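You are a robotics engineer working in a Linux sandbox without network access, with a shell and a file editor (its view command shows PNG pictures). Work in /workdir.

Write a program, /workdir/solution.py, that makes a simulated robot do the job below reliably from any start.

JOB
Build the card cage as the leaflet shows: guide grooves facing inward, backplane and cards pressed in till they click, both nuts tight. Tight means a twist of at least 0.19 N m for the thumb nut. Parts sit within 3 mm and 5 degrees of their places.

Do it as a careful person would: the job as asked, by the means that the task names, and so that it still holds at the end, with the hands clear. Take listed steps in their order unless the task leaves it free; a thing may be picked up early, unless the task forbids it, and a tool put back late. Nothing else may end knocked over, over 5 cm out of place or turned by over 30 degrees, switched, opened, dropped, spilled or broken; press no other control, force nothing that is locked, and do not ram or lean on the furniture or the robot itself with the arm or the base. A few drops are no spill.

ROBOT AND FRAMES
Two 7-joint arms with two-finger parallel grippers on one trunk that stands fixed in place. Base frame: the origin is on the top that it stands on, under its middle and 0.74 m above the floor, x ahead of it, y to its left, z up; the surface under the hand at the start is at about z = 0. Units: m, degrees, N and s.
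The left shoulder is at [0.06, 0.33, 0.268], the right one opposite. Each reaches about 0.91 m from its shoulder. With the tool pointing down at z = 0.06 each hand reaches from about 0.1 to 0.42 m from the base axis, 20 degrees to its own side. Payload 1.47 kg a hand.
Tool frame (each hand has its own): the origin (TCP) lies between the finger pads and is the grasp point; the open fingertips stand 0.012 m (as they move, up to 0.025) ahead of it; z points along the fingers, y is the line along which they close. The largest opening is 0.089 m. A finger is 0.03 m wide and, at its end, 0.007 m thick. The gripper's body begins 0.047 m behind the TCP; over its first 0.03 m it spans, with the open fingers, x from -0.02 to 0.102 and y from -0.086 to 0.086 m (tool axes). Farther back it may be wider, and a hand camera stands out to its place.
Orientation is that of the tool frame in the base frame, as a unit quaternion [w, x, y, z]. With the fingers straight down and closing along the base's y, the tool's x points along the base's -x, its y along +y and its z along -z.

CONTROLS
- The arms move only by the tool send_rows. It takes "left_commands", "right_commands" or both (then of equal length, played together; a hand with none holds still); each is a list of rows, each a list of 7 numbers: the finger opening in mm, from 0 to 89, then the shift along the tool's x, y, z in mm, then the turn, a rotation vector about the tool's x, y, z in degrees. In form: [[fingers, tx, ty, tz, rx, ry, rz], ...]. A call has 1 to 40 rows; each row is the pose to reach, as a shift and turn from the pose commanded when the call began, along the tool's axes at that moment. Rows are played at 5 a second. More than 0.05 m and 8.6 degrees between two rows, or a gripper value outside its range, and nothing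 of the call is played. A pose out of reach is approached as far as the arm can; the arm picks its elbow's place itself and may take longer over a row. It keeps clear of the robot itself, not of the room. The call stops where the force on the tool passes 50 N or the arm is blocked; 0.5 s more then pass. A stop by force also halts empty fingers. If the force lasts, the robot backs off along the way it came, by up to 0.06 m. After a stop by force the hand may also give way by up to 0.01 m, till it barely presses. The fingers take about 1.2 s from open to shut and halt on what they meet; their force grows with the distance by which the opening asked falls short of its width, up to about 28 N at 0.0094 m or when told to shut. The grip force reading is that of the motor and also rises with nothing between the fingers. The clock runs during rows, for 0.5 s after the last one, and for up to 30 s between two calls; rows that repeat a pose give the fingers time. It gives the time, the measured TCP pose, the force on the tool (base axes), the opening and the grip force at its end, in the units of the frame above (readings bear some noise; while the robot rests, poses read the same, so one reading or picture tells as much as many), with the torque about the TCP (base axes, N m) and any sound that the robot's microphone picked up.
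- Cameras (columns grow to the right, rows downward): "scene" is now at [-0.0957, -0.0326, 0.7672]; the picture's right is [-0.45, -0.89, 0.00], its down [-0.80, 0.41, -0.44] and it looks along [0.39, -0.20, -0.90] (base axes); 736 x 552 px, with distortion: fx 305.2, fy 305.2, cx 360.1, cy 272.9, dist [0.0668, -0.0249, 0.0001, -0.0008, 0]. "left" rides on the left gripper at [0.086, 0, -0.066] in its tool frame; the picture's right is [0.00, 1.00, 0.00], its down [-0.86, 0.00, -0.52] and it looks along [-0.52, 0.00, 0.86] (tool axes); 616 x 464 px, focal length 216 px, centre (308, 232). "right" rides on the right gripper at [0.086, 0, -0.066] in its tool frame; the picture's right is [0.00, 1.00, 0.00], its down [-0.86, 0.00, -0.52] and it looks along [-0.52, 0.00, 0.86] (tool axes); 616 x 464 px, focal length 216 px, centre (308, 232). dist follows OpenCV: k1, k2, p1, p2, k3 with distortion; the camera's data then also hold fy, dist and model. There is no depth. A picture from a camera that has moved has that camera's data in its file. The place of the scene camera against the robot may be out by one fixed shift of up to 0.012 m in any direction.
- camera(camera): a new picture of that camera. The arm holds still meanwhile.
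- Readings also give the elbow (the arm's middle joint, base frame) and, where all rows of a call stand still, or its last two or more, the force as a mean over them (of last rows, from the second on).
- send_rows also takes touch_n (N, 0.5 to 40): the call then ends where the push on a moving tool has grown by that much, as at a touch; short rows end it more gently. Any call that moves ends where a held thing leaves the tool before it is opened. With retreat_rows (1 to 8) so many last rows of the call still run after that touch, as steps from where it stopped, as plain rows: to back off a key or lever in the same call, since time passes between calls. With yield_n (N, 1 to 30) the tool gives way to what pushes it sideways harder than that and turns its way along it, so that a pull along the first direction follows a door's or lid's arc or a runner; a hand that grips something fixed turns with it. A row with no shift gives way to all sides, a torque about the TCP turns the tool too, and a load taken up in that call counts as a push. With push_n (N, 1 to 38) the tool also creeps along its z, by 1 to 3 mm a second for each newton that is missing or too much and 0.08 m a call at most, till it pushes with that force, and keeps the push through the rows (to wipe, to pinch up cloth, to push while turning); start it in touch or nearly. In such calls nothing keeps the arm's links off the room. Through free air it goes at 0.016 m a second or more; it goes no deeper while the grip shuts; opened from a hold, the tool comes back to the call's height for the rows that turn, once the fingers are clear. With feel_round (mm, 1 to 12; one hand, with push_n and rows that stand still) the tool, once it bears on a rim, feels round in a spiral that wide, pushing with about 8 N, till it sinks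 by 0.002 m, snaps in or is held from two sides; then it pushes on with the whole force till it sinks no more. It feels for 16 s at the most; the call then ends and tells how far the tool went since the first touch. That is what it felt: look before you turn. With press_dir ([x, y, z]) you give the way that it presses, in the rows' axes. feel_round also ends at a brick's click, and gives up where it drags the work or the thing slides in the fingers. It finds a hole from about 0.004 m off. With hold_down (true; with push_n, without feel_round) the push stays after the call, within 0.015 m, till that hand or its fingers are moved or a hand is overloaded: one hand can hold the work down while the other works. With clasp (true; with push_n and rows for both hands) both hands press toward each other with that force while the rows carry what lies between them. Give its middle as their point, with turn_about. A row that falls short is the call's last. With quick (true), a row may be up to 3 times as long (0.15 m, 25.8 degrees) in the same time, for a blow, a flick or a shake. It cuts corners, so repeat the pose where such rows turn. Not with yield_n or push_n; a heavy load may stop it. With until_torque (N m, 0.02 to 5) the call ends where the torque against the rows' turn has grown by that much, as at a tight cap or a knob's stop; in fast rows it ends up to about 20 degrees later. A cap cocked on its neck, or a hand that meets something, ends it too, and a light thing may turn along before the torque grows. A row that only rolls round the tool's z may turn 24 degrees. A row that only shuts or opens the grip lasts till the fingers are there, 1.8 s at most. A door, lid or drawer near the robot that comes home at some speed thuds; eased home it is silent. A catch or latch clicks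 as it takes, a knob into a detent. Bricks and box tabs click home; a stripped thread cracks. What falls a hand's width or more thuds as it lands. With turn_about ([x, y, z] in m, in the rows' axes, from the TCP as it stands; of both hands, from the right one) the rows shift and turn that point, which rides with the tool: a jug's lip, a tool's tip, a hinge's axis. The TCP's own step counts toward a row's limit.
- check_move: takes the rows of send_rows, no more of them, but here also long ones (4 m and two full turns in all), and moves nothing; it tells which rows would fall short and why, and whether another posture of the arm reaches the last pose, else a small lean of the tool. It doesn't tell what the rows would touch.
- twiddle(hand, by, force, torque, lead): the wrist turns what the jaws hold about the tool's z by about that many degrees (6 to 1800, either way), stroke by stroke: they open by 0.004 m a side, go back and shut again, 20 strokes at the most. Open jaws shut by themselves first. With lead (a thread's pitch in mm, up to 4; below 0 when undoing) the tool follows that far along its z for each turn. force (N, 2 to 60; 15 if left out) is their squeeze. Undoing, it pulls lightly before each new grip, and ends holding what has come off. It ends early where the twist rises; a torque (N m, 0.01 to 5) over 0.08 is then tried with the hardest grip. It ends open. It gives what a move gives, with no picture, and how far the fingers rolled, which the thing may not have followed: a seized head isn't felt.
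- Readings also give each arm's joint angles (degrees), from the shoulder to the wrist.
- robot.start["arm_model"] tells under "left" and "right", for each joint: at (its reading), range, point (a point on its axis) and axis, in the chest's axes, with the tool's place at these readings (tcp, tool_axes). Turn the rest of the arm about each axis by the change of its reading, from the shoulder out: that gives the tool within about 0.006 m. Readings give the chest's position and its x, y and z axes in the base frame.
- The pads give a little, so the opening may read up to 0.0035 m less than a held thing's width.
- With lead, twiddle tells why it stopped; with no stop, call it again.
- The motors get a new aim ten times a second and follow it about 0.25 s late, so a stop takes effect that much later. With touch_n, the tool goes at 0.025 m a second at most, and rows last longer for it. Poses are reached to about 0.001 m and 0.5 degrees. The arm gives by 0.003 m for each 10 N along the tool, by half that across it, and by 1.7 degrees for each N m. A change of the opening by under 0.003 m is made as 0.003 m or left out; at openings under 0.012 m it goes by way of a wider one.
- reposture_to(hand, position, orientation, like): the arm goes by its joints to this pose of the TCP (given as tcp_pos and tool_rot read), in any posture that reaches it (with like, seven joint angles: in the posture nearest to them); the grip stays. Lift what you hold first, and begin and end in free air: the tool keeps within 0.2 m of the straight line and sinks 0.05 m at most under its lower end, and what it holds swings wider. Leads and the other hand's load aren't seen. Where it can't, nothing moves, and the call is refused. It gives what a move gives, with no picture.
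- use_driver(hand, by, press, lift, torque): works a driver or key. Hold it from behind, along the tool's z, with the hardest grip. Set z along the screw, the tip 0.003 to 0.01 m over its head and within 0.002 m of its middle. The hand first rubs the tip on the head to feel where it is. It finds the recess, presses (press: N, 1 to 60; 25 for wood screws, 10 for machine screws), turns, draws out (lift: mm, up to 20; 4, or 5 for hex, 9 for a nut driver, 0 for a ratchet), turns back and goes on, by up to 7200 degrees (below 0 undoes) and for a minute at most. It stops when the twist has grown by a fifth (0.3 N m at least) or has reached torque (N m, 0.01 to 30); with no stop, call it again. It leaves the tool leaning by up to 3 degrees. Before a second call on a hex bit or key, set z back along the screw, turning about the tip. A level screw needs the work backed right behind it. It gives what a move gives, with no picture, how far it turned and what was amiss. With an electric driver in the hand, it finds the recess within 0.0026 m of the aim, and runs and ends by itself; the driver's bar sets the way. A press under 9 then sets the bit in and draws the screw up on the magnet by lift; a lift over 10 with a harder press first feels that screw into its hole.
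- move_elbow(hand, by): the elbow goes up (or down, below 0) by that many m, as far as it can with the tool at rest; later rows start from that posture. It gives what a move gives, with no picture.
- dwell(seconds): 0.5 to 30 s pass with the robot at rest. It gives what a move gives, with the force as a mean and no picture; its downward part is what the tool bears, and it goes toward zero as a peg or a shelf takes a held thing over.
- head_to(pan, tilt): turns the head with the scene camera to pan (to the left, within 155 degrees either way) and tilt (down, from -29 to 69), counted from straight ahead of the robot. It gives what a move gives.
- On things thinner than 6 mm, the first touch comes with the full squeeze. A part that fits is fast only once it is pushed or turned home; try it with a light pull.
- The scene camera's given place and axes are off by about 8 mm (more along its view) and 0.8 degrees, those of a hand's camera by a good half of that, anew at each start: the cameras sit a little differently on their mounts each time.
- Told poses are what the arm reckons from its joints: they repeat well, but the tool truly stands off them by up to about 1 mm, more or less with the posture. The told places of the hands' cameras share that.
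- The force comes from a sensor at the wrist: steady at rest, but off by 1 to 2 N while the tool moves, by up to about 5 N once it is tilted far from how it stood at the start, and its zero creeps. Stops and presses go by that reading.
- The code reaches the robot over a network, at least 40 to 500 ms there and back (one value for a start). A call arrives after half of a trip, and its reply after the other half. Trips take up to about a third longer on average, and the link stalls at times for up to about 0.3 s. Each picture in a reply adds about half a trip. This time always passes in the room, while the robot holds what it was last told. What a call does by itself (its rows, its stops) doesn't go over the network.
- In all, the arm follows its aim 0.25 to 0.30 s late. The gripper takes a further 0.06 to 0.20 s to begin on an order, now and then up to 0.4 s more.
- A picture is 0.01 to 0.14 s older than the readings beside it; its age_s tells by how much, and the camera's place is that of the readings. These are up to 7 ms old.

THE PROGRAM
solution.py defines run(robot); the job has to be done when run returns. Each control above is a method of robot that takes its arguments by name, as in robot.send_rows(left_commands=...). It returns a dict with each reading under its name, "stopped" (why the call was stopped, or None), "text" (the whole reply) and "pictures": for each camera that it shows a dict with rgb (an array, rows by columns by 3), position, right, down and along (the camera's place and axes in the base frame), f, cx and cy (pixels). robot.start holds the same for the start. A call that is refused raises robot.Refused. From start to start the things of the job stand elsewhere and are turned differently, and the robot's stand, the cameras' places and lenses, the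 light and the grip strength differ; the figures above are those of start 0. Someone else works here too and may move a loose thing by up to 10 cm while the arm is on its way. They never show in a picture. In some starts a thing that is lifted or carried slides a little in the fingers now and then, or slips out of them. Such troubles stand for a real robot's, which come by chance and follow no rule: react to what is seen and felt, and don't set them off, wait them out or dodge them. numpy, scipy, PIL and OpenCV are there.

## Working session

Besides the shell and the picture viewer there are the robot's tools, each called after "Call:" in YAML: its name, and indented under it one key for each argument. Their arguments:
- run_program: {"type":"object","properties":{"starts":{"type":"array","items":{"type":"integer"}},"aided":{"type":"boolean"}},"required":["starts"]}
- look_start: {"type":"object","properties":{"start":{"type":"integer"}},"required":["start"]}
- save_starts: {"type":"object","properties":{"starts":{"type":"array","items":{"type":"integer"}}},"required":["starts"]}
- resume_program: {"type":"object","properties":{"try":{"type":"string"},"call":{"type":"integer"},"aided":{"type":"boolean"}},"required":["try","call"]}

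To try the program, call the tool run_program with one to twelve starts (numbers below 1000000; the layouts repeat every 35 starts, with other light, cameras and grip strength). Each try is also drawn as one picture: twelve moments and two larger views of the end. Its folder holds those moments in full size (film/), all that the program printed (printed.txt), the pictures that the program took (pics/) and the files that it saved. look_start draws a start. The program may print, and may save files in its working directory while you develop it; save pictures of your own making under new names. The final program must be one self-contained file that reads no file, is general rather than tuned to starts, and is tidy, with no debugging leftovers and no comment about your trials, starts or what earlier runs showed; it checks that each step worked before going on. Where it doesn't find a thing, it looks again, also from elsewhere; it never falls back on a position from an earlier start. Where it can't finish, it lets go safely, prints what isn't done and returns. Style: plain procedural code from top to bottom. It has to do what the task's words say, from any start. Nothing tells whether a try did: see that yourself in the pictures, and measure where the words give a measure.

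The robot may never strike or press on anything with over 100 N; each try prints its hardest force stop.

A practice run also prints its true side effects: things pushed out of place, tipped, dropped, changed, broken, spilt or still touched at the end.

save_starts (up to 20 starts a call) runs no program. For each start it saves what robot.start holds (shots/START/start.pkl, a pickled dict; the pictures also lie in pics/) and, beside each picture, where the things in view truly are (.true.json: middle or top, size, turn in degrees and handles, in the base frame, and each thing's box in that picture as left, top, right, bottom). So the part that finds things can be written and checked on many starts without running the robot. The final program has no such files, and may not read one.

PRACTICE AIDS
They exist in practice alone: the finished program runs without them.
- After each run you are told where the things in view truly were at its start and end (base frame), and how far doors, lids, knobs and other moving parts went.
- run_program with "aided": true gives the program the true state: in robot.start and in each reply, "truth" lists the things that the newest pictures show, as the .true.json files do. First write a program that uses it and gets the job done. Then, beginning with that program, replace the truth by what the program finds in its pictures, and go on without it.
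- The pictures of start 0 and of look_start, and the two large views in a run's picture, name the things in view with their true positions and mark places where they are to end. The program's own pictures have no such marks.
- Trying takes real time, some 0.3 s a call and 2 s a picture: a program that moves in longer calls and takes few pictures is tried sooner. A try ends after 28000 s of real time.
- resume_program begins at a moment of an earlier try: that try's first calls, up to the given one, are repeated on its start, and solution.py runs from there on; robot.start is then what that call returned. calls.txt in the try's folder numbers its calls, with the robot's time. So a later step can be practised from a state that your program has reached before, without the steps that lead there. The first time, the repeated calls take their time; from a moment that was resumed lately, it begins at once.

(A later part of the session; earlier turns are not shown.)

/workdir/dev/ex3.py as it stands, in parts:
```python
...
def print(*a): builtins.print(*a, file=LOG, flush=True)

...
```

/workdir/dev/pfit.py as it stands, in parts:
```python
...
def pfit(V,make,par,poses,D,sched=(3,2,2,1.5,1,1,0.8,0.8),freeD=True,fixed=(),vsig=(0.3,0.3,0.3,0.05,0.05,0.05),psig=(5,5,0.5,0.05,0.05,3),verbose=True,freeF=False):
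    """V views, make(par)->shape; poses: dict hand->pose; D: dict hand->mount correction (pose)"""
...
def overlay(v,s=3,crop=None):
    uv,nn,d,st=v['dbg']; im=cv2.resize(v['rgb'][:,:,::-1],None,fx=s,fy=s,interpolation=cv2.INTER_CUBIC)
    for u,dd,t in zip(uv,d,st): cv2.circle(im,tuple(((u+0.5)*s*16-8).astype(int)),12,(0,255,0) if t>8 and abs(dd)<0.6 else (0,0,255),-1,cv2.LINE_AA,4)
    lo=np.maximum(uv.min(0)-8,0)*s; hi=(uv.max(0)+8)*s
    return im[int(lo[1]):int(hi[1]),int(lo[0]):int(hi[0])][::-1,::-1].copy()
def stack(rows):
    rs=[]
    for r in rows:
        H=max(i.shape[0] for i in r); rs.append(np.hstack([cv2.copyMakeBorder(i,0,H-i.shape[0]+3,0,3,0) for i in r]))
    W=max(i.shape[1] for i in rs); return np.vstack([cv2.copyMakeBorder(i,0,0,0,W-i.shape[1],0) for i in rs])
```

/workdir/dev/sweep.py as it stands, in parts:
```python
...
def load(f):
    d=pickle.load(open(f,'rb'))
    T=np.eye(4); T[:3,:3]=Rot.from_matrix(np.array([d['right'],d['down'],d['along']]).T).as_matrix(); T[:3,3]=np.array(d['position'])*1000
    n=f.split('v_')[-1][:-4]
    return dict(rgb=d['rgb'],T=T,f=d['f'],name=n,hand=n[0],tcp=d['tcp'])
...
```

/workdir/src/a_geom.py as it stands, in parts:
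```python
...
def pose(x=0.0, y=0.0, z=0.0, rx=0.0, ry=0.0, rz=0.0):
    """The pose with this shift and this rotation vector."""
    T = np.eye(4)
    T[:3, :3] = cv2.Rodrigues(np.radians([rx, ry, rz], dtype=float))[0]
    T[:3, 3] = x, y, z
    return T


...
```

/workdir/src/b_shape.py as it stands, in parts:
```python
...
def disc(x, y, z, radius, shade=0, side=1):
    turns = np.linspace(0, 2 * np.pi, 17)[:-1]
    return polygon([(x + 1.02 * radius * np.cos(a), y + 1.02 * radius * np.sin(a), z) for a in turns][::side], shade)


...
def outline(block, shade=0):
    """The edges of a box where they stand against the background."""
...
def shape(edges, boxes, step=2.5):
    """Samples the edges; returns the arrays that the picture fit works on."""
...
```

View /workdir/pics/a.png

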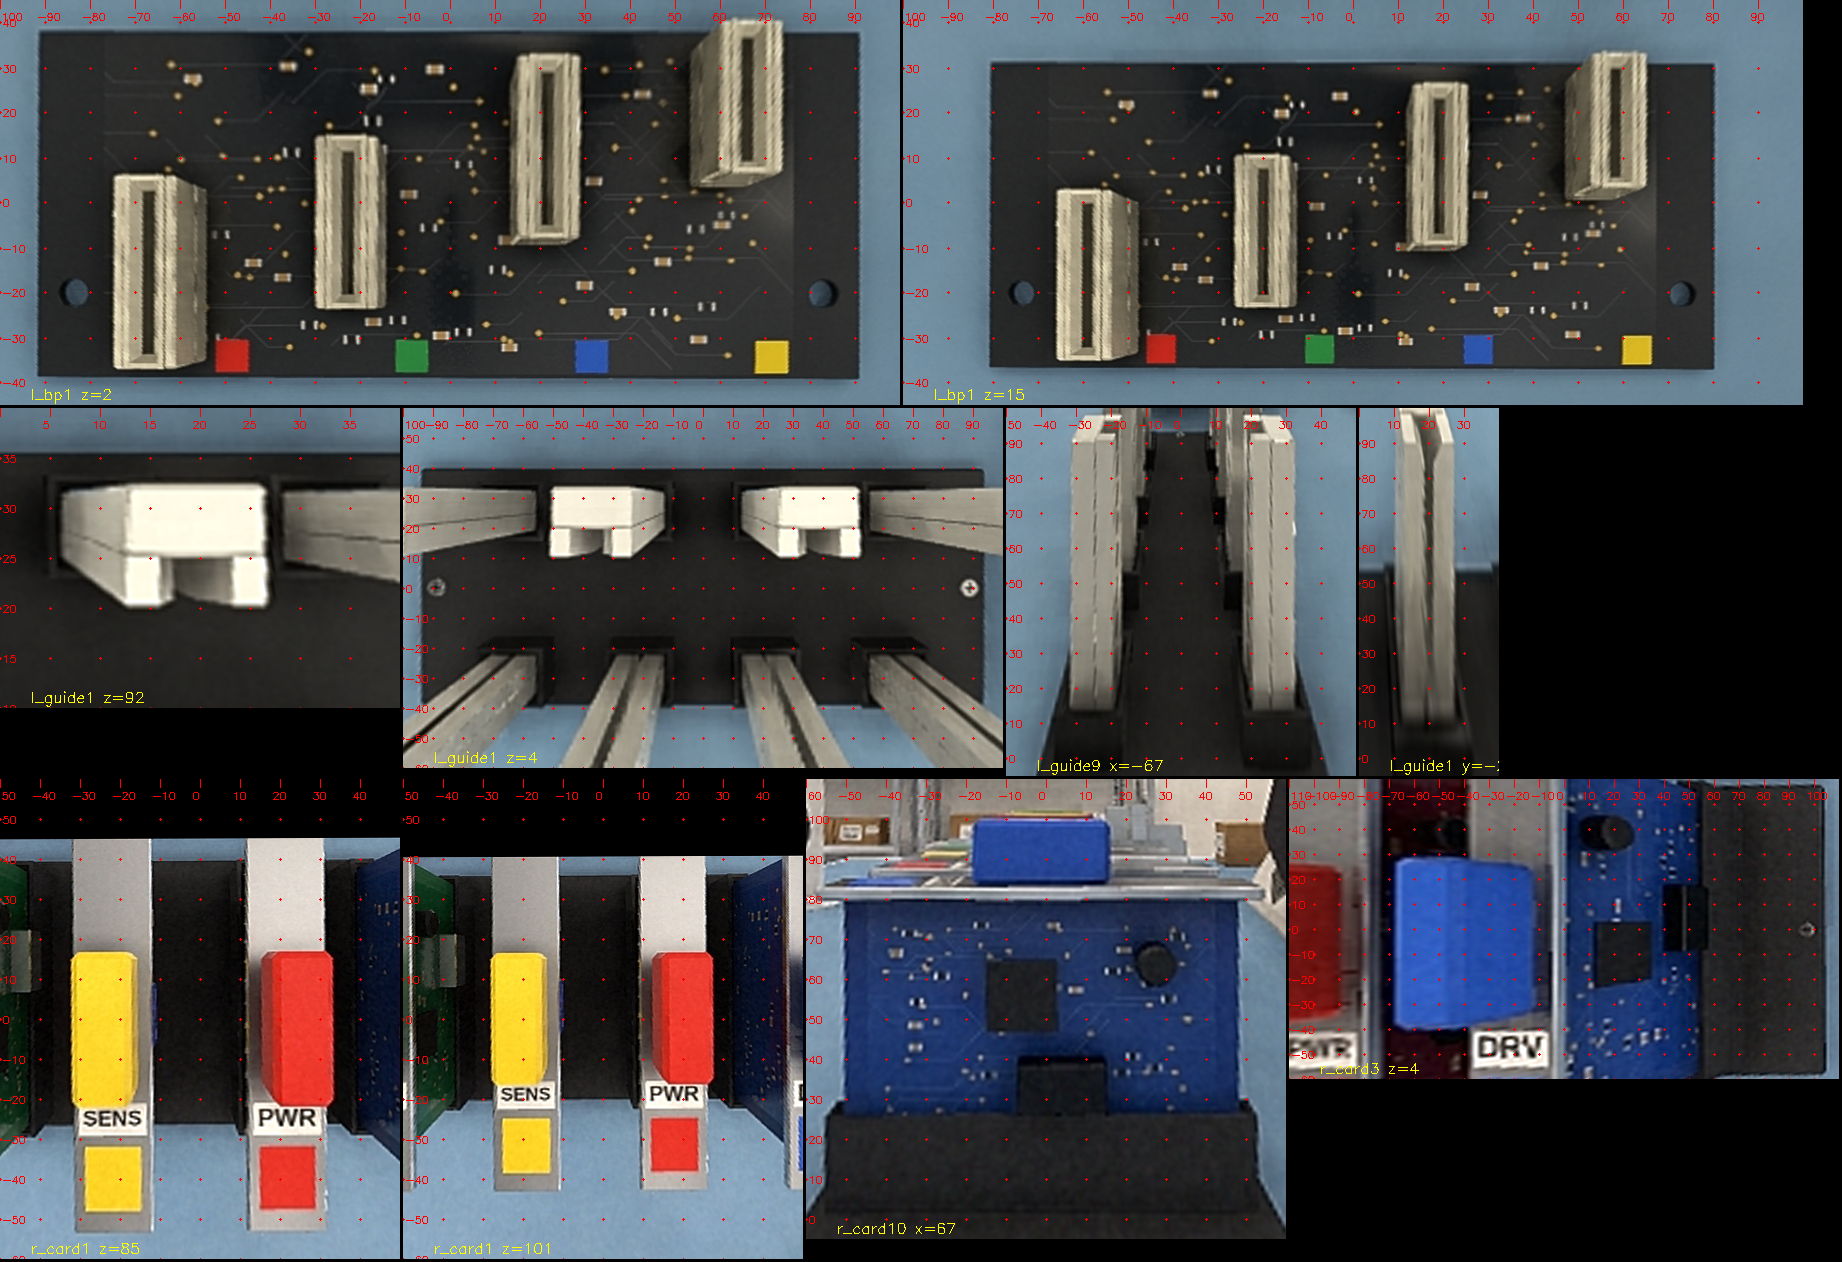

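```bash
cd /workdir/dev; cat > fit_rest.py <<'E'
from pfit import *
R='/workdir/runs/006_start9/'
D=pickle.load(open('/workdir/dev/D9.pkl','rb'))
def L(p): return [load(f) for f in sorted(glob.glob(R+p))]
def bp(p):
    p=type('P',(),p); b=box(0,0,0,p.t,p.L,p.W); E=outline(b,-1); B=[b]
    for x,y in zip((-p.x2,-p.x1,p.x1,p.x2),(p.y0,p.y1,p.y2,p.y3)):
        c=box(x,y,p.t,p.h,p.cw,p.cl); B.append(c); E+=outline(c,1)+lid(x,y,p.sz,p.sw,p.sl,-1)
    for k in range(4): E+=lid(p.mx+40*k,p.my,p.t,p.mw,p.ml)
    for s in (1,-1): E+=disc(s*p.hx,p.hy,p.t,p.hr)
    return shape(E,B)
V=L('v_l_bp*.pkl'); print('backplane')
pfit(V,bp,dict(t=1.6,L=184,W=78,x1=20,x2=60,y0=-16,y1=-6,y2=8,y3=18,h=15,cw=12,cl=36,sz=13.6,sw=2.6,sl=29,mx=-48,my=-34,mw=7,ml=7,hx=84,hy=-20,hr=3),{'l':pose(278,569,0.5,rz=-154)},dict(D),freeD=False,fixed=('t',),psig=(5,5,1,.1,.1,3))
o1=overlay(V[1],2)
def gd(p):
    p=type('P',(),p); b=box(0,0,0,p.t,p.L,p.W); E=outline(b,-1); B=[b]
    for x in (-p.x2,-p.x1,p.x1,p.x2):
        for s in (1,-1):
            c=box(x,s*p.y,p.sz,p.h,p.w,p.d); B+=[c,box(x,s*p.y,p.t,p.sz,20,18)]; E+=outline(c,1)
    for s in (1,-1): E+=disc(s*p.hx,0,p.hz,p.hr,1)
    return shape(E,B)
V=L('v_l_guide*.pkl'); print('guides')
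pfit(V,gd,dict(t=4,L=186,W=78,x1=20,x2=60,y=26,sz=17,h=92,w=14,d=12,hx=88,hz=4.5,hr=3),{'l':pose(374,394,0.5,rz=-90)},dict(D),freeD=False,fixed=('t',),psig=(5,5,1,.1,.1,3))
o2=overlay(V[6],2)
def cd(p):
    p=type('P',(),p); b=box(0,0,0,p.t,p.L,p.W); E=outline(b,-1); B=[b]
    for x in (-p.x2,-p.x1,p.x1,p.x2):
        pl=box(x,0,p.pz0,p.pz,p.pw,p.pl); hd=box(x,p.hy,p.pz,p.h,p.hw,p.hl); bd=box(x,0,26,p.pz0,1.6,p.bl); wl=box(x,0,4,p.wz,p.ww,p.wl)
        B+=[pl,hd,bd,wl]; E+=outline(pl)+outline(hd)+lid(x,p.my,p.pz,p.mw,p.ml)+[e for e in outline(bd) if e[0][2]!=e[1][2]]+outline(wl,-1)
    for s in (1,-1): E+=disc(s*p.hx,0,p.hz,p.hr,1)
    return shape(E,B)
V=L('v_r_card*.pkl'); print('cards')
pfit(V,cd,dict(t=4,L=208,W=116,x1=22,x2=66,pz0=80.5,pz=83,pw=20,pl=108,hy=0,h=101,hw=12,hl=34,bl=100,wz=26,ww=9,wl=108,my=-40,mw=14,ml=16,hx=97,hz=4.5,hr=3),{'r':pose(345,-100,0,rz=-90)},dict(D),freeD=False,fixed=('t',),psig=(5,5,1,.1,.1,3),sched=(4,3,3,2,2,1.5,1,1,.8))
o3=overlay(V[8],2)
def nut(p):
    p=type('P',(),p); return shape(disc(0,0,p.h,p.r)+disc(0,0,p.h,p.hr,-1)+rod(0,0,1,p.h-1,p.r),[],1.5)
V=L('v_r_nut*.pkl'); print('nut')
pfit(V,nut,dict(h=14,r=12.3,hr=3),{'r':pose(307,-319,0)},dict(D),freeD=False,psig=(5,5,.2,.1,.1,.1))
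o4=overlay(V[1],4)
def bar(p):
    p=type('P',(),p); b=box(0,0,0,p.h,p.L,p.W); return shape(outline(b,-1)+disc(p.hx,0,p.h,p.hr)+disc(-p.hx,0,p.h,p.hr),[b])
V=L('v_r_bar*.pkl'); print('bar')
pfit(V,bar,dict(h=12,L=228,W=16,hx=104,hr=4),{'r':pose(111,-35,0,rz=-88)},dict(D),freeD=False,psig=(5,5,.2,.1,.1,3))
o5=overlay(V[0],2)
cv2.imwrite('/workdir/pics/a.png',stack([[o1,o2],[o3,o4],[o5,overlay(V[3],1.5)]]))
E
python3 fit_rest.py
```

```text
backplane
median |r| 0.127 dF 0.0
L=183.67(0.20) W=77.58(0.09) x1=20.00(0.03) x2=60.03(0.07) y0=-16.99(0.10) y1=-5.98(0.12) y2=9.07(0.07) y3=17.99(0.19) h=14.39(0.10) cw=12.12(0.06) cl=35.93(0.12) sz=12.93(0.11) sw=2.41(0.06) sl=28.90(0.39) mx=-47.91(0.06) my=-33.97(0.07) mw=7.37(0.11) ml=7.27(0.11) hx=83.84(0.12) hy=-19.90(0.09) hr=3.19(0.06)
l pose [ 278.36  569.17   -0.3    -0.14    0.09 -154.14] D [-0.62  0.37 -8.    0.48  0.24  0.1 ]
view err std [0.09 0.12 0.16 0.01 0.01 0.01]
guides
median |r| 0.167 dF -0.0
L=189.23(0.23) W=79.33(0.12) x1=20.02(0.03) x2=59.91(0.07) y=25.84(0.03) sz=15.20(0.17) h=92.13(0.15) w=14.04(0.05) d=12.06(0.04) hx=89.03(0.14) hz=4.94(0.21) hr=2.77(0.07)
l pose [374.04 394.24  -1.35  -0.07   0.09 -90.  ] D [-0.62  0.37 -8.    0.48  0.24  0.1 ]
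view err std [0.1  0.16 0.09 0.02 0.01 0.01]
cards
median |r| 0.228 dF -0.0
L=202.81(0.19) W=116.98(0.12) x1=21.90(0.03) x2=65.78(0.06) pz0=82.49(0.13) pz=85.41(0.12) pw=19.45(0.05) pl=107.10(0.13) hy=0.00(0.06) h=100.55(0.14) hw=12.35(0.07) hl=33.39(0.08) bl=99.62(0.11) wz=28.09(0.28) ww=8.93(0.16) wl=106.82(0.19) my=-39.90(0.07) mw=14.08(0.08) ml=16.01(0.10) hx=95.72(0.14) hz=4.90(0.31) hr=2.69(0.09)
r pose [ 344.49 -100.2    -1.38   -0.02    0.08  -89.65] D [-4.39 -0.29  1.52 -0.16  0.3   0.24]
view err std [0.32 0.23 0.31 0.03 0.03 0.01]
nut
median |r| 0.143 dF -0.0
h=12.44(0.40) r=12.47(0.06) hr=3.25(0.06)
r pose [ 306.17 -319.14   -0.01    0.     -0.01    0.  ] D [-4.39 -0.29  1.52 -0.16  0.3   0.24]
view err std [0.19 0.04 0.02 0.   0.01 0.  ]
bar
median |r| 0.083 dF -0.0
h=10.83(0.23) L=226.71(0.45) W=15.89(0.12) hx=103.78(0.22) hr=3.67(0.09)
r pose [111.22 -34.58  -0.18   0.01  -0.01 -87.18] D [-4.39 -0.29  1.52 -0.16  0.3   0.24]
view err std [0.15 0.05 0.04 0.01 0.01 0.01]
```

View /workdir/pics/a.png

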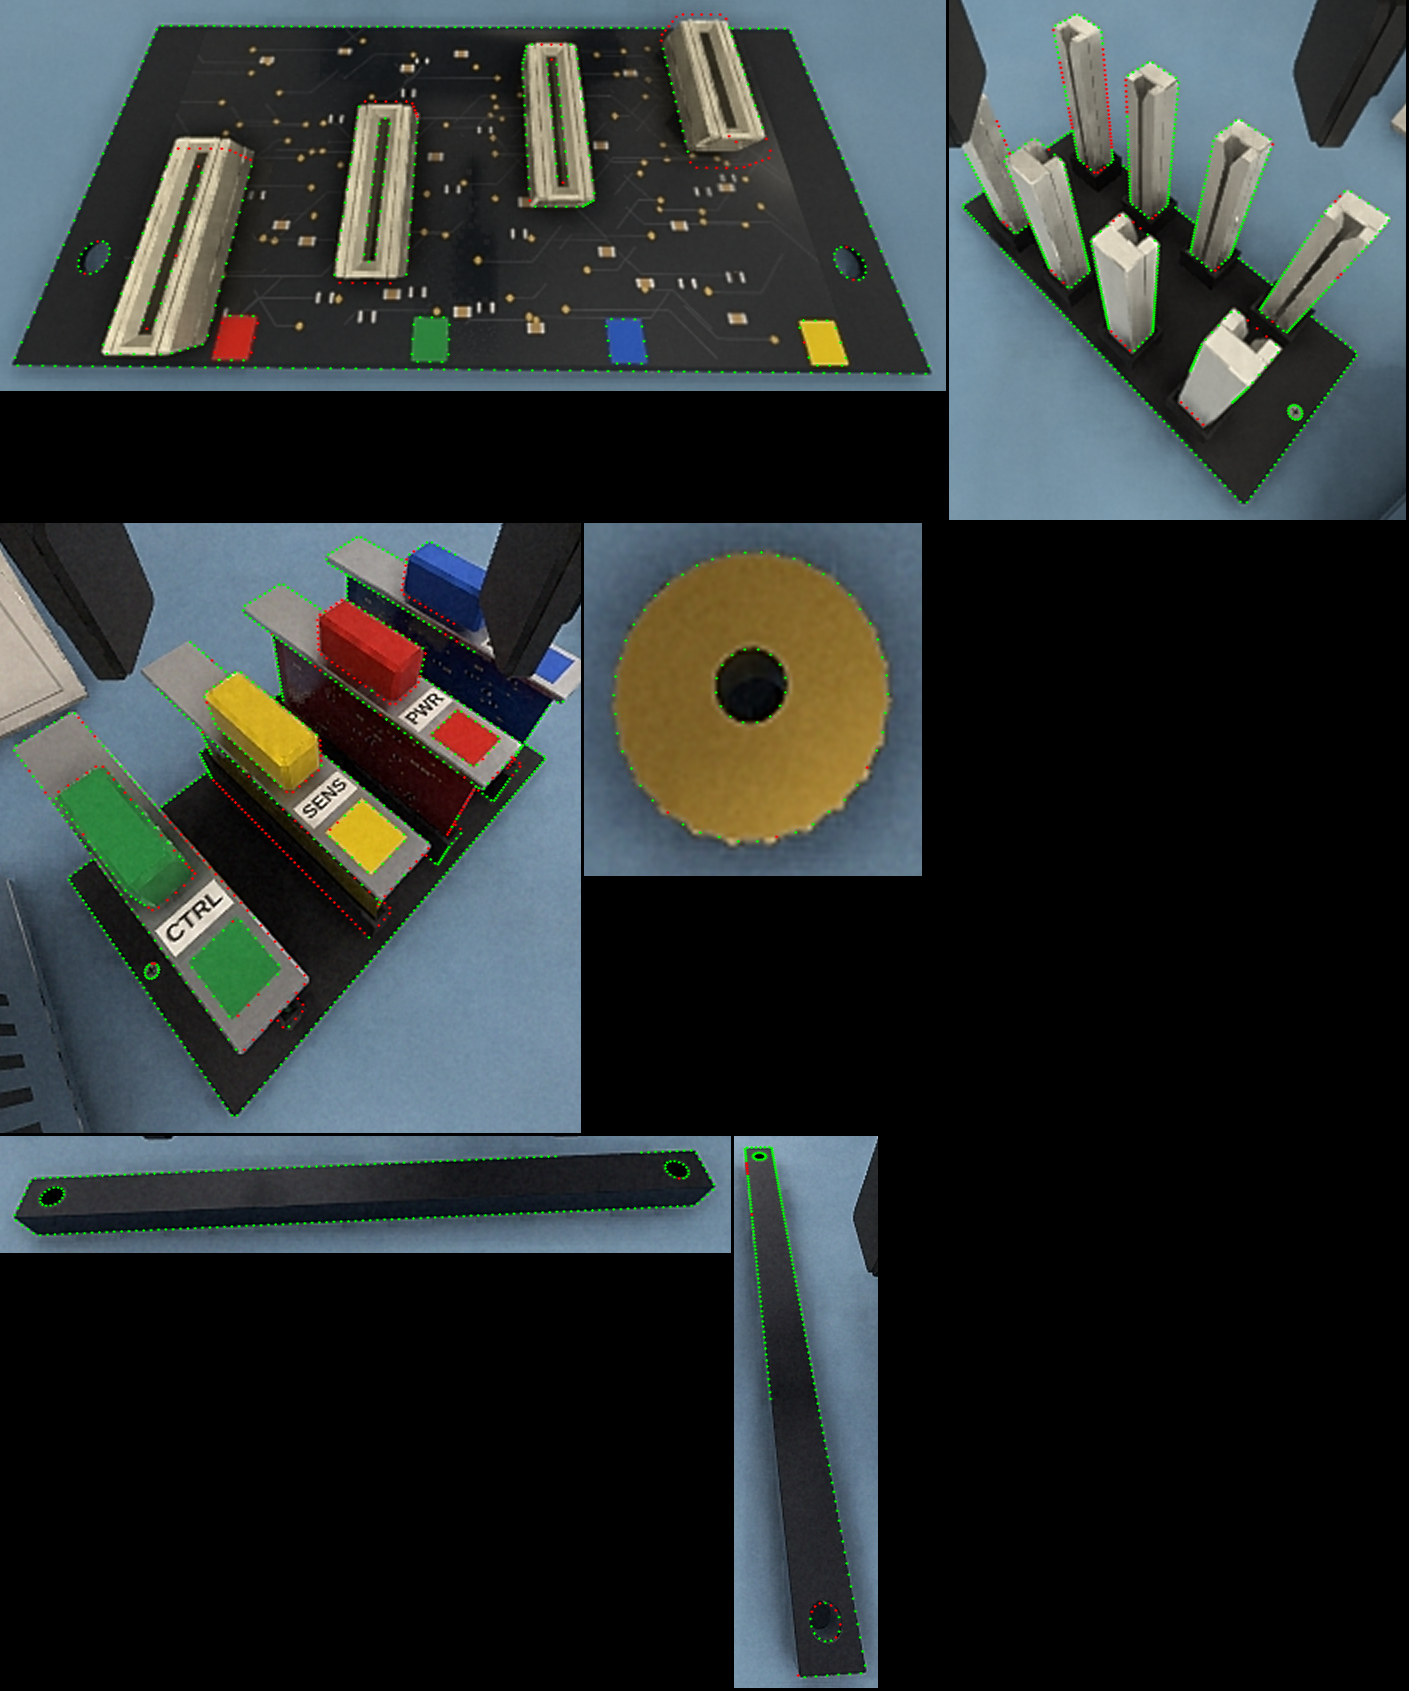

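```bash
cd /workdir; ls; ls dev src runs; cat src/a_geom.py src/b_shape.py
```

```text
dev
pics
runs
shots
solution.py
src
start0
tools_common.py
dev:
D9.pkl
ex1.py
ex2.py
ex3.py
fit_cage.py
fit_rest.py
kin0.py
kin1.py
lib0.py
mont.py
pfit.py
sweep.py
vis0.py

runs:
003_start1
004_start0
005_start23
006_start9

src:
a_geom.py
b_shape.py
import cv2
import numpy as np
from scipy.spatial.transform import Rotation

HANDS = ('left', 'right')


# ---------------------------------------------------------------- frames (mm, degrees, 4 x 4 poses)

def pose(x=0.0, y=0.0, z=0.0, rx=0.0, ry=0.0, rz=0.0):
    """The pose with this shift and this rotation vector."""
    T = np.eye(4)
    T[:3, :3] = cv2.Rodrigues(np.radians([rx, ry, rz], dtype=float))[0]
    T[:3, 3] = x, y, z
    return T


def twist(T):
    """Shift and rotation vector of a pose: the inverse of pose()."""
    return np.r_[T[:3, 3], np.degrees(Rotation.from_matrix(T[:3, :3]).as_rotvec())]


def inv(T):
    U = np.eye(4)
    U[:3, :3] = T[:3, :3].T
    U[:3, 3] = -T[:3, :3].T @ T[:3, 3]
    return U


def carry(T, points):
    return np.asarray(points, float) @ T[:3, :3].T + T[:3, 3]


def moved(T, shift):
    """The pose shifted along the base axes."""
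    U = T.copy()
    U[:3, 3] += shift
    return U


def wrap(angle):
    return (angle + 180.0) % 360.0 - 180.0


def yaw_of(T):
    return np.degrees(np.arctan2(T[1, 0] - T[0, 1], T[0, 0] + T[1, 1]))


def unit(v):
    return v / (np.linalg.norm(v, axis=-1, keepdims=True) + 1e-12)


def downward(x, y, z, heading, lean=0.0):
    """Tool pointing down, its camera looking toward the heading; lean swings the fingers toward it."""
    return pose(x, y, z, rz=heading) @ pose(ry=180.0 - lean)


# ---------------------------------------------------------------- shapes
# A shape is a list of edges, seen in pictures, and of boxes, which hide edges and must not be run into.
# An edge is (start, end, normal of its face, shade, radius): shade +1 or -1 tells that its face is the
# brighter or the darker side; with a radius it is one flank of a round rod about the line given.

def polygon(corners, shade=0):
    corners = np.array(corners, float)
    normal = unit(np.cross(corners, np.roll(corners, -1, 0)).sum(0))
    return [(a, b, normal, shade, 0.0) for a, b in zip(corners, np.roll(corners, -1, 0))]


def patch(axis, side, level, u0, u1, v0, v1, shade=0):
    """A rectangle square to an axis and facing to one side of it."""
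    corners = [np.roll([level, u, v], axis) for u, v in ((u0, v0), (u1, v0), (u1, v1), (u0, v1))]
    return polygon(corners[::side], shade)


def lid(x, y, z, width, depth, shade=0):
    return patch(2, 1, z, x - width / 2, x + width / 2, y - depth / 2, y + depth / 2, shade)


def disc(x, y, z, radius, shade=0, side=1):
    turns = np.linspace(0, 2 * np.pi, 17)[:-1]
    return polygon([(x + 1.02 * radius * np.cos(a), y + 1.02 * radius * np.sin(a), z) for a in turns][::side], shade)


def rod(x, y, z0, z1, radius, shade=0):
    return [(np.array([x, y, z0]), np.array([x, y, z1]), np.zeros(3), shade * s, radius * s) for s in (1, -1)]


def box(x, y, z0, z1, width, depth):
    return np.array([[x - width / 2, y - depth / 2, z0], [x + width / 2, y + depth / 2, z1]])


def outline(block, shade=0):
    """The edges of a box where they stand against the background."""
    edges = []
    for axis in range(3):
        u, v = (axis + 1) % 3, (axis + 2) % 3
        for side, level in ((-1, block[0, axis]), (1, block[1, axis])):
            for a, b, normal, _, _ in patch(axis, side, level, *block[:, u], *block[:, v]):
                edges.append((a, b, normal, shade, np.nan))
    return edges


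def shape(edges, boxes, step=2.5):
    """Samples the edges; returns the arrays that the picture fit works on."""
    rows = []
    for a, b, normal, shade, radius in edges:
        count = max(1, int(np.linalg.norm(b - a) / step + 0.37))
        for k in range(count):
            rows.append(np.r_[a + (b - a) * (k + 0.5) / count, unit(b - a), normal, shade, radius])
    rows = np.array(rows).reshape(-1, 11)
    return {'point': rows[:, :3], 'along': rows[:, 3:6], 'normal': rows[:, 6:9], 'shade': rows[:, 9],
            'radius': np.nan_to_num(rows[:, 10]), 'rim': np.isnan(rows[:, 10]), 'boxes': np.array(boxes, float).reshape(-1, 2, 3)}
```

```bash
cd /workdir; cat dev/lib0.py dev/kin1.py dev/vis0.py
```

```text
import numpy as np, cv2, json, pickle
from scipy.spatial.transform import Rotation as Rot, Slerp

S = {}

def quat_R(q):
    return Rot.from_quat([q[1], q[2], q[3], q[0]]).as_matrix()

def down(yaw, pitch=0.0, roll=0.0):
    """tool pointing down; yaw = heading of the camera's look direction (-x tool)."""
    R0 = np.diag([-1.0, 1.0, -1.0])
    return Rot.from_euler('z', yaw, degrees=True).as_matrix() @ R0 @ Rot.from_euler('y', pitch, degrees=True).as_matrix() @ Rot.from_euler('x', roll, degrees=True).as_matrix()

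def init(robot):
    S['robot'] = robot
    S['last'] = robot.start
    S['cmd'] = {h: (np.array(robot.start[h + '_tcp_pos']), quat_R(robot.start[h + '_tool_rot'])) for h in ('left', 'right')}
    S['gap'] = {'left': 89, 'right': 89}
    S['n'] = 0

def meas(h):
    r = S['last']
    return np.array(r[h + '_tcp_pos']), quat_R(r[h + '_tool_rot'])

def rows_for(h, poses, gap):
    p0, R0 = S['cmd'][h]
    return [[gap, *(R0.T @ (p - p0) * 1000), *np.degrees(Rot.from_matrix(R0.T @ R).as_rotvec())] for p, R in poses]

def goto(h, p, R=None, gap=None, step=0.04, astep=8.0, verbose=True, **kw):
    p = np.array(p, float)
    p0, R0 = S['cmd'][h]
    R = R0 if R is None else R
    gap = S['gap'][h] if gap is None else gap
    S['gap'][h] = gap
    rv = Rot.from_matrix(R0.T @ R).as_rotvec()
    n = int(max(1, np.ceil(np.linalg.norm(p - p0) / step), np.ceil(np.degrees(np.linalg.norm(rv)) / astep)))
    poses = [(p0 + (p - p0) * k / n, R0 @ Rot.from_rotvec(rv * k / n).as_matrix()) for k in range(1, n + 1)]
    while poses:
        part, poses = poses[:40], poses[40:]
        r = S['robot'].send_rows(**{h + '_commands': [[float(x) for x in row] for row in rows_for(h, part, gap)]}, **kw)
        S['last'] = r
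        S['cmd'][h] = part[-1]
        if r['stopped']:
            S['cmd'][h] = meas(h)
            break
    pm, Rm = meas(h)
    if verbose:
        print('goto', h, p.round(4), 'err mm', ((pm - p) * 1000).round(1), 'deg', np.degrees(Rot.from_matrix(Rm @ R.T).as_rotvec()).round(2), 'stop', r['stopped'], 'F', r[h + '_wrist_force'], 'q', r[h + '_joint angles'], 't', r['time_s'])
    return r

def snap(h, name):
    r = S['robot'].camera(camera=h)
    pic = r['pictures'][h]
    d = dict(pic); d['tcp'] = meas(h) if h != 'scene' else None; d['truth'] = r.get('truth')
    pickle.dump(d, open(f'v_{name}.pkl', 'wb'))
    cv2.imwrite(f'v_{name}.png', pic['rgb'][:, :, ::-1])
    return r

SH = {'left': np.array([0.06, 0.33, 0.268]), 'right': np.array([0.06, -0.33, 0.268])}
SG = {'left': np.array([-1, 1, -1, 1, -1, 1, -1]), 'right': np.ones(7)}
LIM = np.array([[-175, 175], [-116, 118], [-175, 175], [-3, 181], [-175, 175], [-95, 178], [-175, 175.]])
def wrap(a): return (a + 180) % 360 - 180
def Rz(a): c, s = np.cos(a), np.sin(a); return np.array([[c, -s, 0], [s, c, 0], [0, 0, 1]])
def Ry(a): c, s = np.cos(a), np.sin(a); return np.array([[c, 0, s], [0, 1, 0], [-s, 0, c]])
def fk2(h, q):
    q = np.radians(q * SG[h])
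    R3 = Rz(q[0]) @ Ry(q[1]) @ Rz(q[2]); R4 = R3 @ Ry(q[3]); R6 = R4 @ Rz(q[4]) @ Ry(q[5])
    E = SH[h] + R3 @ [0.0525, 0, 0.293]; W = E + R4 @ [-0.0775, 0, 0.3425]
    return W + R6 @ [-0.076, 0, 0.2468], R6 @ Rz(q[6] + np.pi), E, W
def ik(h, p, R, q7):
    R6 = R @ Rz(-np.radians(q7 * SG[h][6]) - np.pi)
    d = p - R6 @ [-0.076, 0, 0.2468] - SH[h]
    L = np.linalg.norm(d); l1, l2 = np.hypot(0.0525, 0.293), np.hypot(0.0775, 0.3425)
    c = (L * L - l1 * l1 - l2 * l2) / (2 * l1 * l2)
    if abs(c) > 1: return []
    q4 = np.arccos(c) + np.arctan2(0.0525, 0.293) + np.arctan2(0.0775, 0.3425)
    v = Ry(-q4) @ [0.0525, 0, 0.293] + [-0.0775, 0, 0.3425]
    e = R6.T @ d
    if abs(e[1]) > abs(v[0]): return []
    out = []
    a = np.arcsin(-e[1] / v[0])
    for q5 in (a, np.pi - a):
        w = Rz(-q5) @ v
        q6 = np.arctan2(w[0], w[2]) - np.arctan2(e[0], e[2])
        R3 = R6 @ Ry(-q6) @ Rz(-q5) @ Ry(-q4)
        for s in (1, -1):
            q2 = s * np.arccos(np.clip(R3[2, 2], -1, 1))
            q1 = np.arctan2(s * R3[1, 2], s * R3[0, 2]); q3 = np.arctan2(s * R3[2, 1], -s * R3[2, 0])
            q = wrap(np.degrees([q1, q2, q3, q4, q5, q6, 0]) * SG[h]); q[3] = np.degrees(q4); q[6] = q7
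            out.append(q)
    return out
def planar(h, p, R, dq7=0.0):
    d = np.array(p)[:2] - SH[h][:2]
    head = np.degrees(np.arctan2(d[1], d[0]))
    yaw = np.degrees(np.arctan2(-R[0, 1], R[1, 1]))
    q7 = wrap((head - yaw + 180) * SG[h][6] + dq7)
    c = ik(h, np.array(p), R, q7)
    return min(c, key=lambda q: abs(q[2]) + abs(q[4])) if c else None
def R_quat(R):
    x, y, z, w = Rot.from_matrix(R).as_quat(); return [float(w), float(x), float(y), float(z)]
def repost(h, p, R, like=None):
    like = planar(h, p, R) if like is None else like
    t0 = S['last']['time_s']
    try:
        r = S['robot'].reposture_to(hand=h, position=[float(x) for x in p], orientation=R_quat(R), like=[float(x) for x in like])
    except S['robot'].Refused as e:
        print('repost REFUSED', h, np.round(p, 3), np.round(like, 1), e); return None
    S['last'] = r; S['cmd'][h] = (np.array(p, float), R)
    pm, Rm = meas(h)
    print('repost', h, np.round(p, 3), 'like', np.round(like, 1).tolist(), 'got', r[h + '_joint angles'], 'err', ((pm - p) * 1000).round(1), np.degrees(Rot.from_matrix(Rm @ R.T).as_rotvec()).round(2), 'dt', round(r['time_s'] - t0, 1), r['stopped'])
    return r
F, CENTRE = 216.1, np.array([307.5, 231.5])

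def project(X):
    return X[..., :2] / np.maximum(X[..., 2:], 1.0) * F + CENTRE

def blocked(eye, points, boxes, grow):
    """Which sight lines from the eye to the points pass through a box."""
    if not len(boxes) or not len(points):
        return np.zeros(len(points), bool)
    ray = points - eye
    ray = np.where(abs(ray) < 1e-6, 1e-6, ray).astype(np.float32)
    near, far = 0.0, 1.0
    for k in range(3):
        a = (boxes[:, 0, k] - grow - eye[k]).astype(np.float32) / ray[:, k, None]
        b = (boxes[:, 1, k] + grow - eye[k]).astype(np.float32) / ray[:, k, None]
        near, far = np.maximum(near, np.minimum(a, b)), np.minimum(far, np.maximum(a, b))
    return (near < far).any(1)

def visible(sh, Tco, mask=None, others=()):
    eye = inv(Tco)[:3, 3]
    sight = unit(eye - sh['point'])
    P = sh['point'] + sh['radius'][:, None] * unit(np.cross(sh['along'], sight))
    ok = ((sh['normal'] * sight).sum(1) > 0.1) | (sh['radius'] != 0)
    outward = np.cross(sh['along'], sh['normal'])
    ok &= ~sh['rim'] | ((outward * sight).sum(1) < 0.1)
    ok &= abs((sh['along'] * sight).sum(1)) < 0.97
    X = carry(Tco, P); uv = project(X)
    ok &= (X[:, 2] > 25) & (uv > 4).all(1) & (uv < [611, 459]).all(1)
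    idx = np.flatnonzero(ok)
    if mask is not None:
        idx = idx[mask[uv[idx, 1].astype(int), uv[idx, 0].astype(int)] == 0]
    idx = idx[~blocked(eye, P[idx] + 1.5 * sight[idx], sh['boxes'], -0.2)]
    return idx, P[idx]

def sides(Tco, P, along):
    X = carry(Tco, P); uv = project(X)
    t = unit(project(X + along @ Tco[:3, :3].T) - uv)
    return X, uv, np.c_[t[:, 1], -t[:, 0]]

def find_edges(img, uv, n, shade, reach):
    """Offset along n (into the face) of the likeliest picture edge near each sample, and its strength."""
    offs = np.arange(-2 * reach - 1.5, 2 * reach + 1.6, 0.5)
    prof = 0
    for s in (-0.7, 0.7):
        at = (uv[:, None] + s * np.c_[-n[:, 1], n[:, 0]][:, None] + offs[None, :, None] * n[:, None]).astype(np.float32)
        prof = prof + cv2.remap(img, at[..., 0], at[..., 1], cv2.INTER_CUBIC, borderMode=cv2.BORDER_REPLICATE) / 2
    g = prof[:, 2:] - prof[:, :-2]
    m = np.sqrt((g * g).mean(2))
    m = np.where(g.sum(2) * shade[:, None] < 0, 0, m)
    a, b, c = m[:, :-2], m[:, 1:-1], m[:, 2:]
    d = offs[2:-2] + 0.25 * (a - c) / np.minimum(a - 2 * b + c, -1e-3)
    merit = np.where((b >= a) & (b > c) & (b > 3), np.sqrt(b) * np.exp(-0.5 * (d / reach) ** 2), 0)
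    k = merit.argmax(1); r = np.arange(len(k))
    return np.where(merit[r, k] > 0, d[r, k], 0), np.where(merit[r, k] > 0, b[r, k], 0)
```

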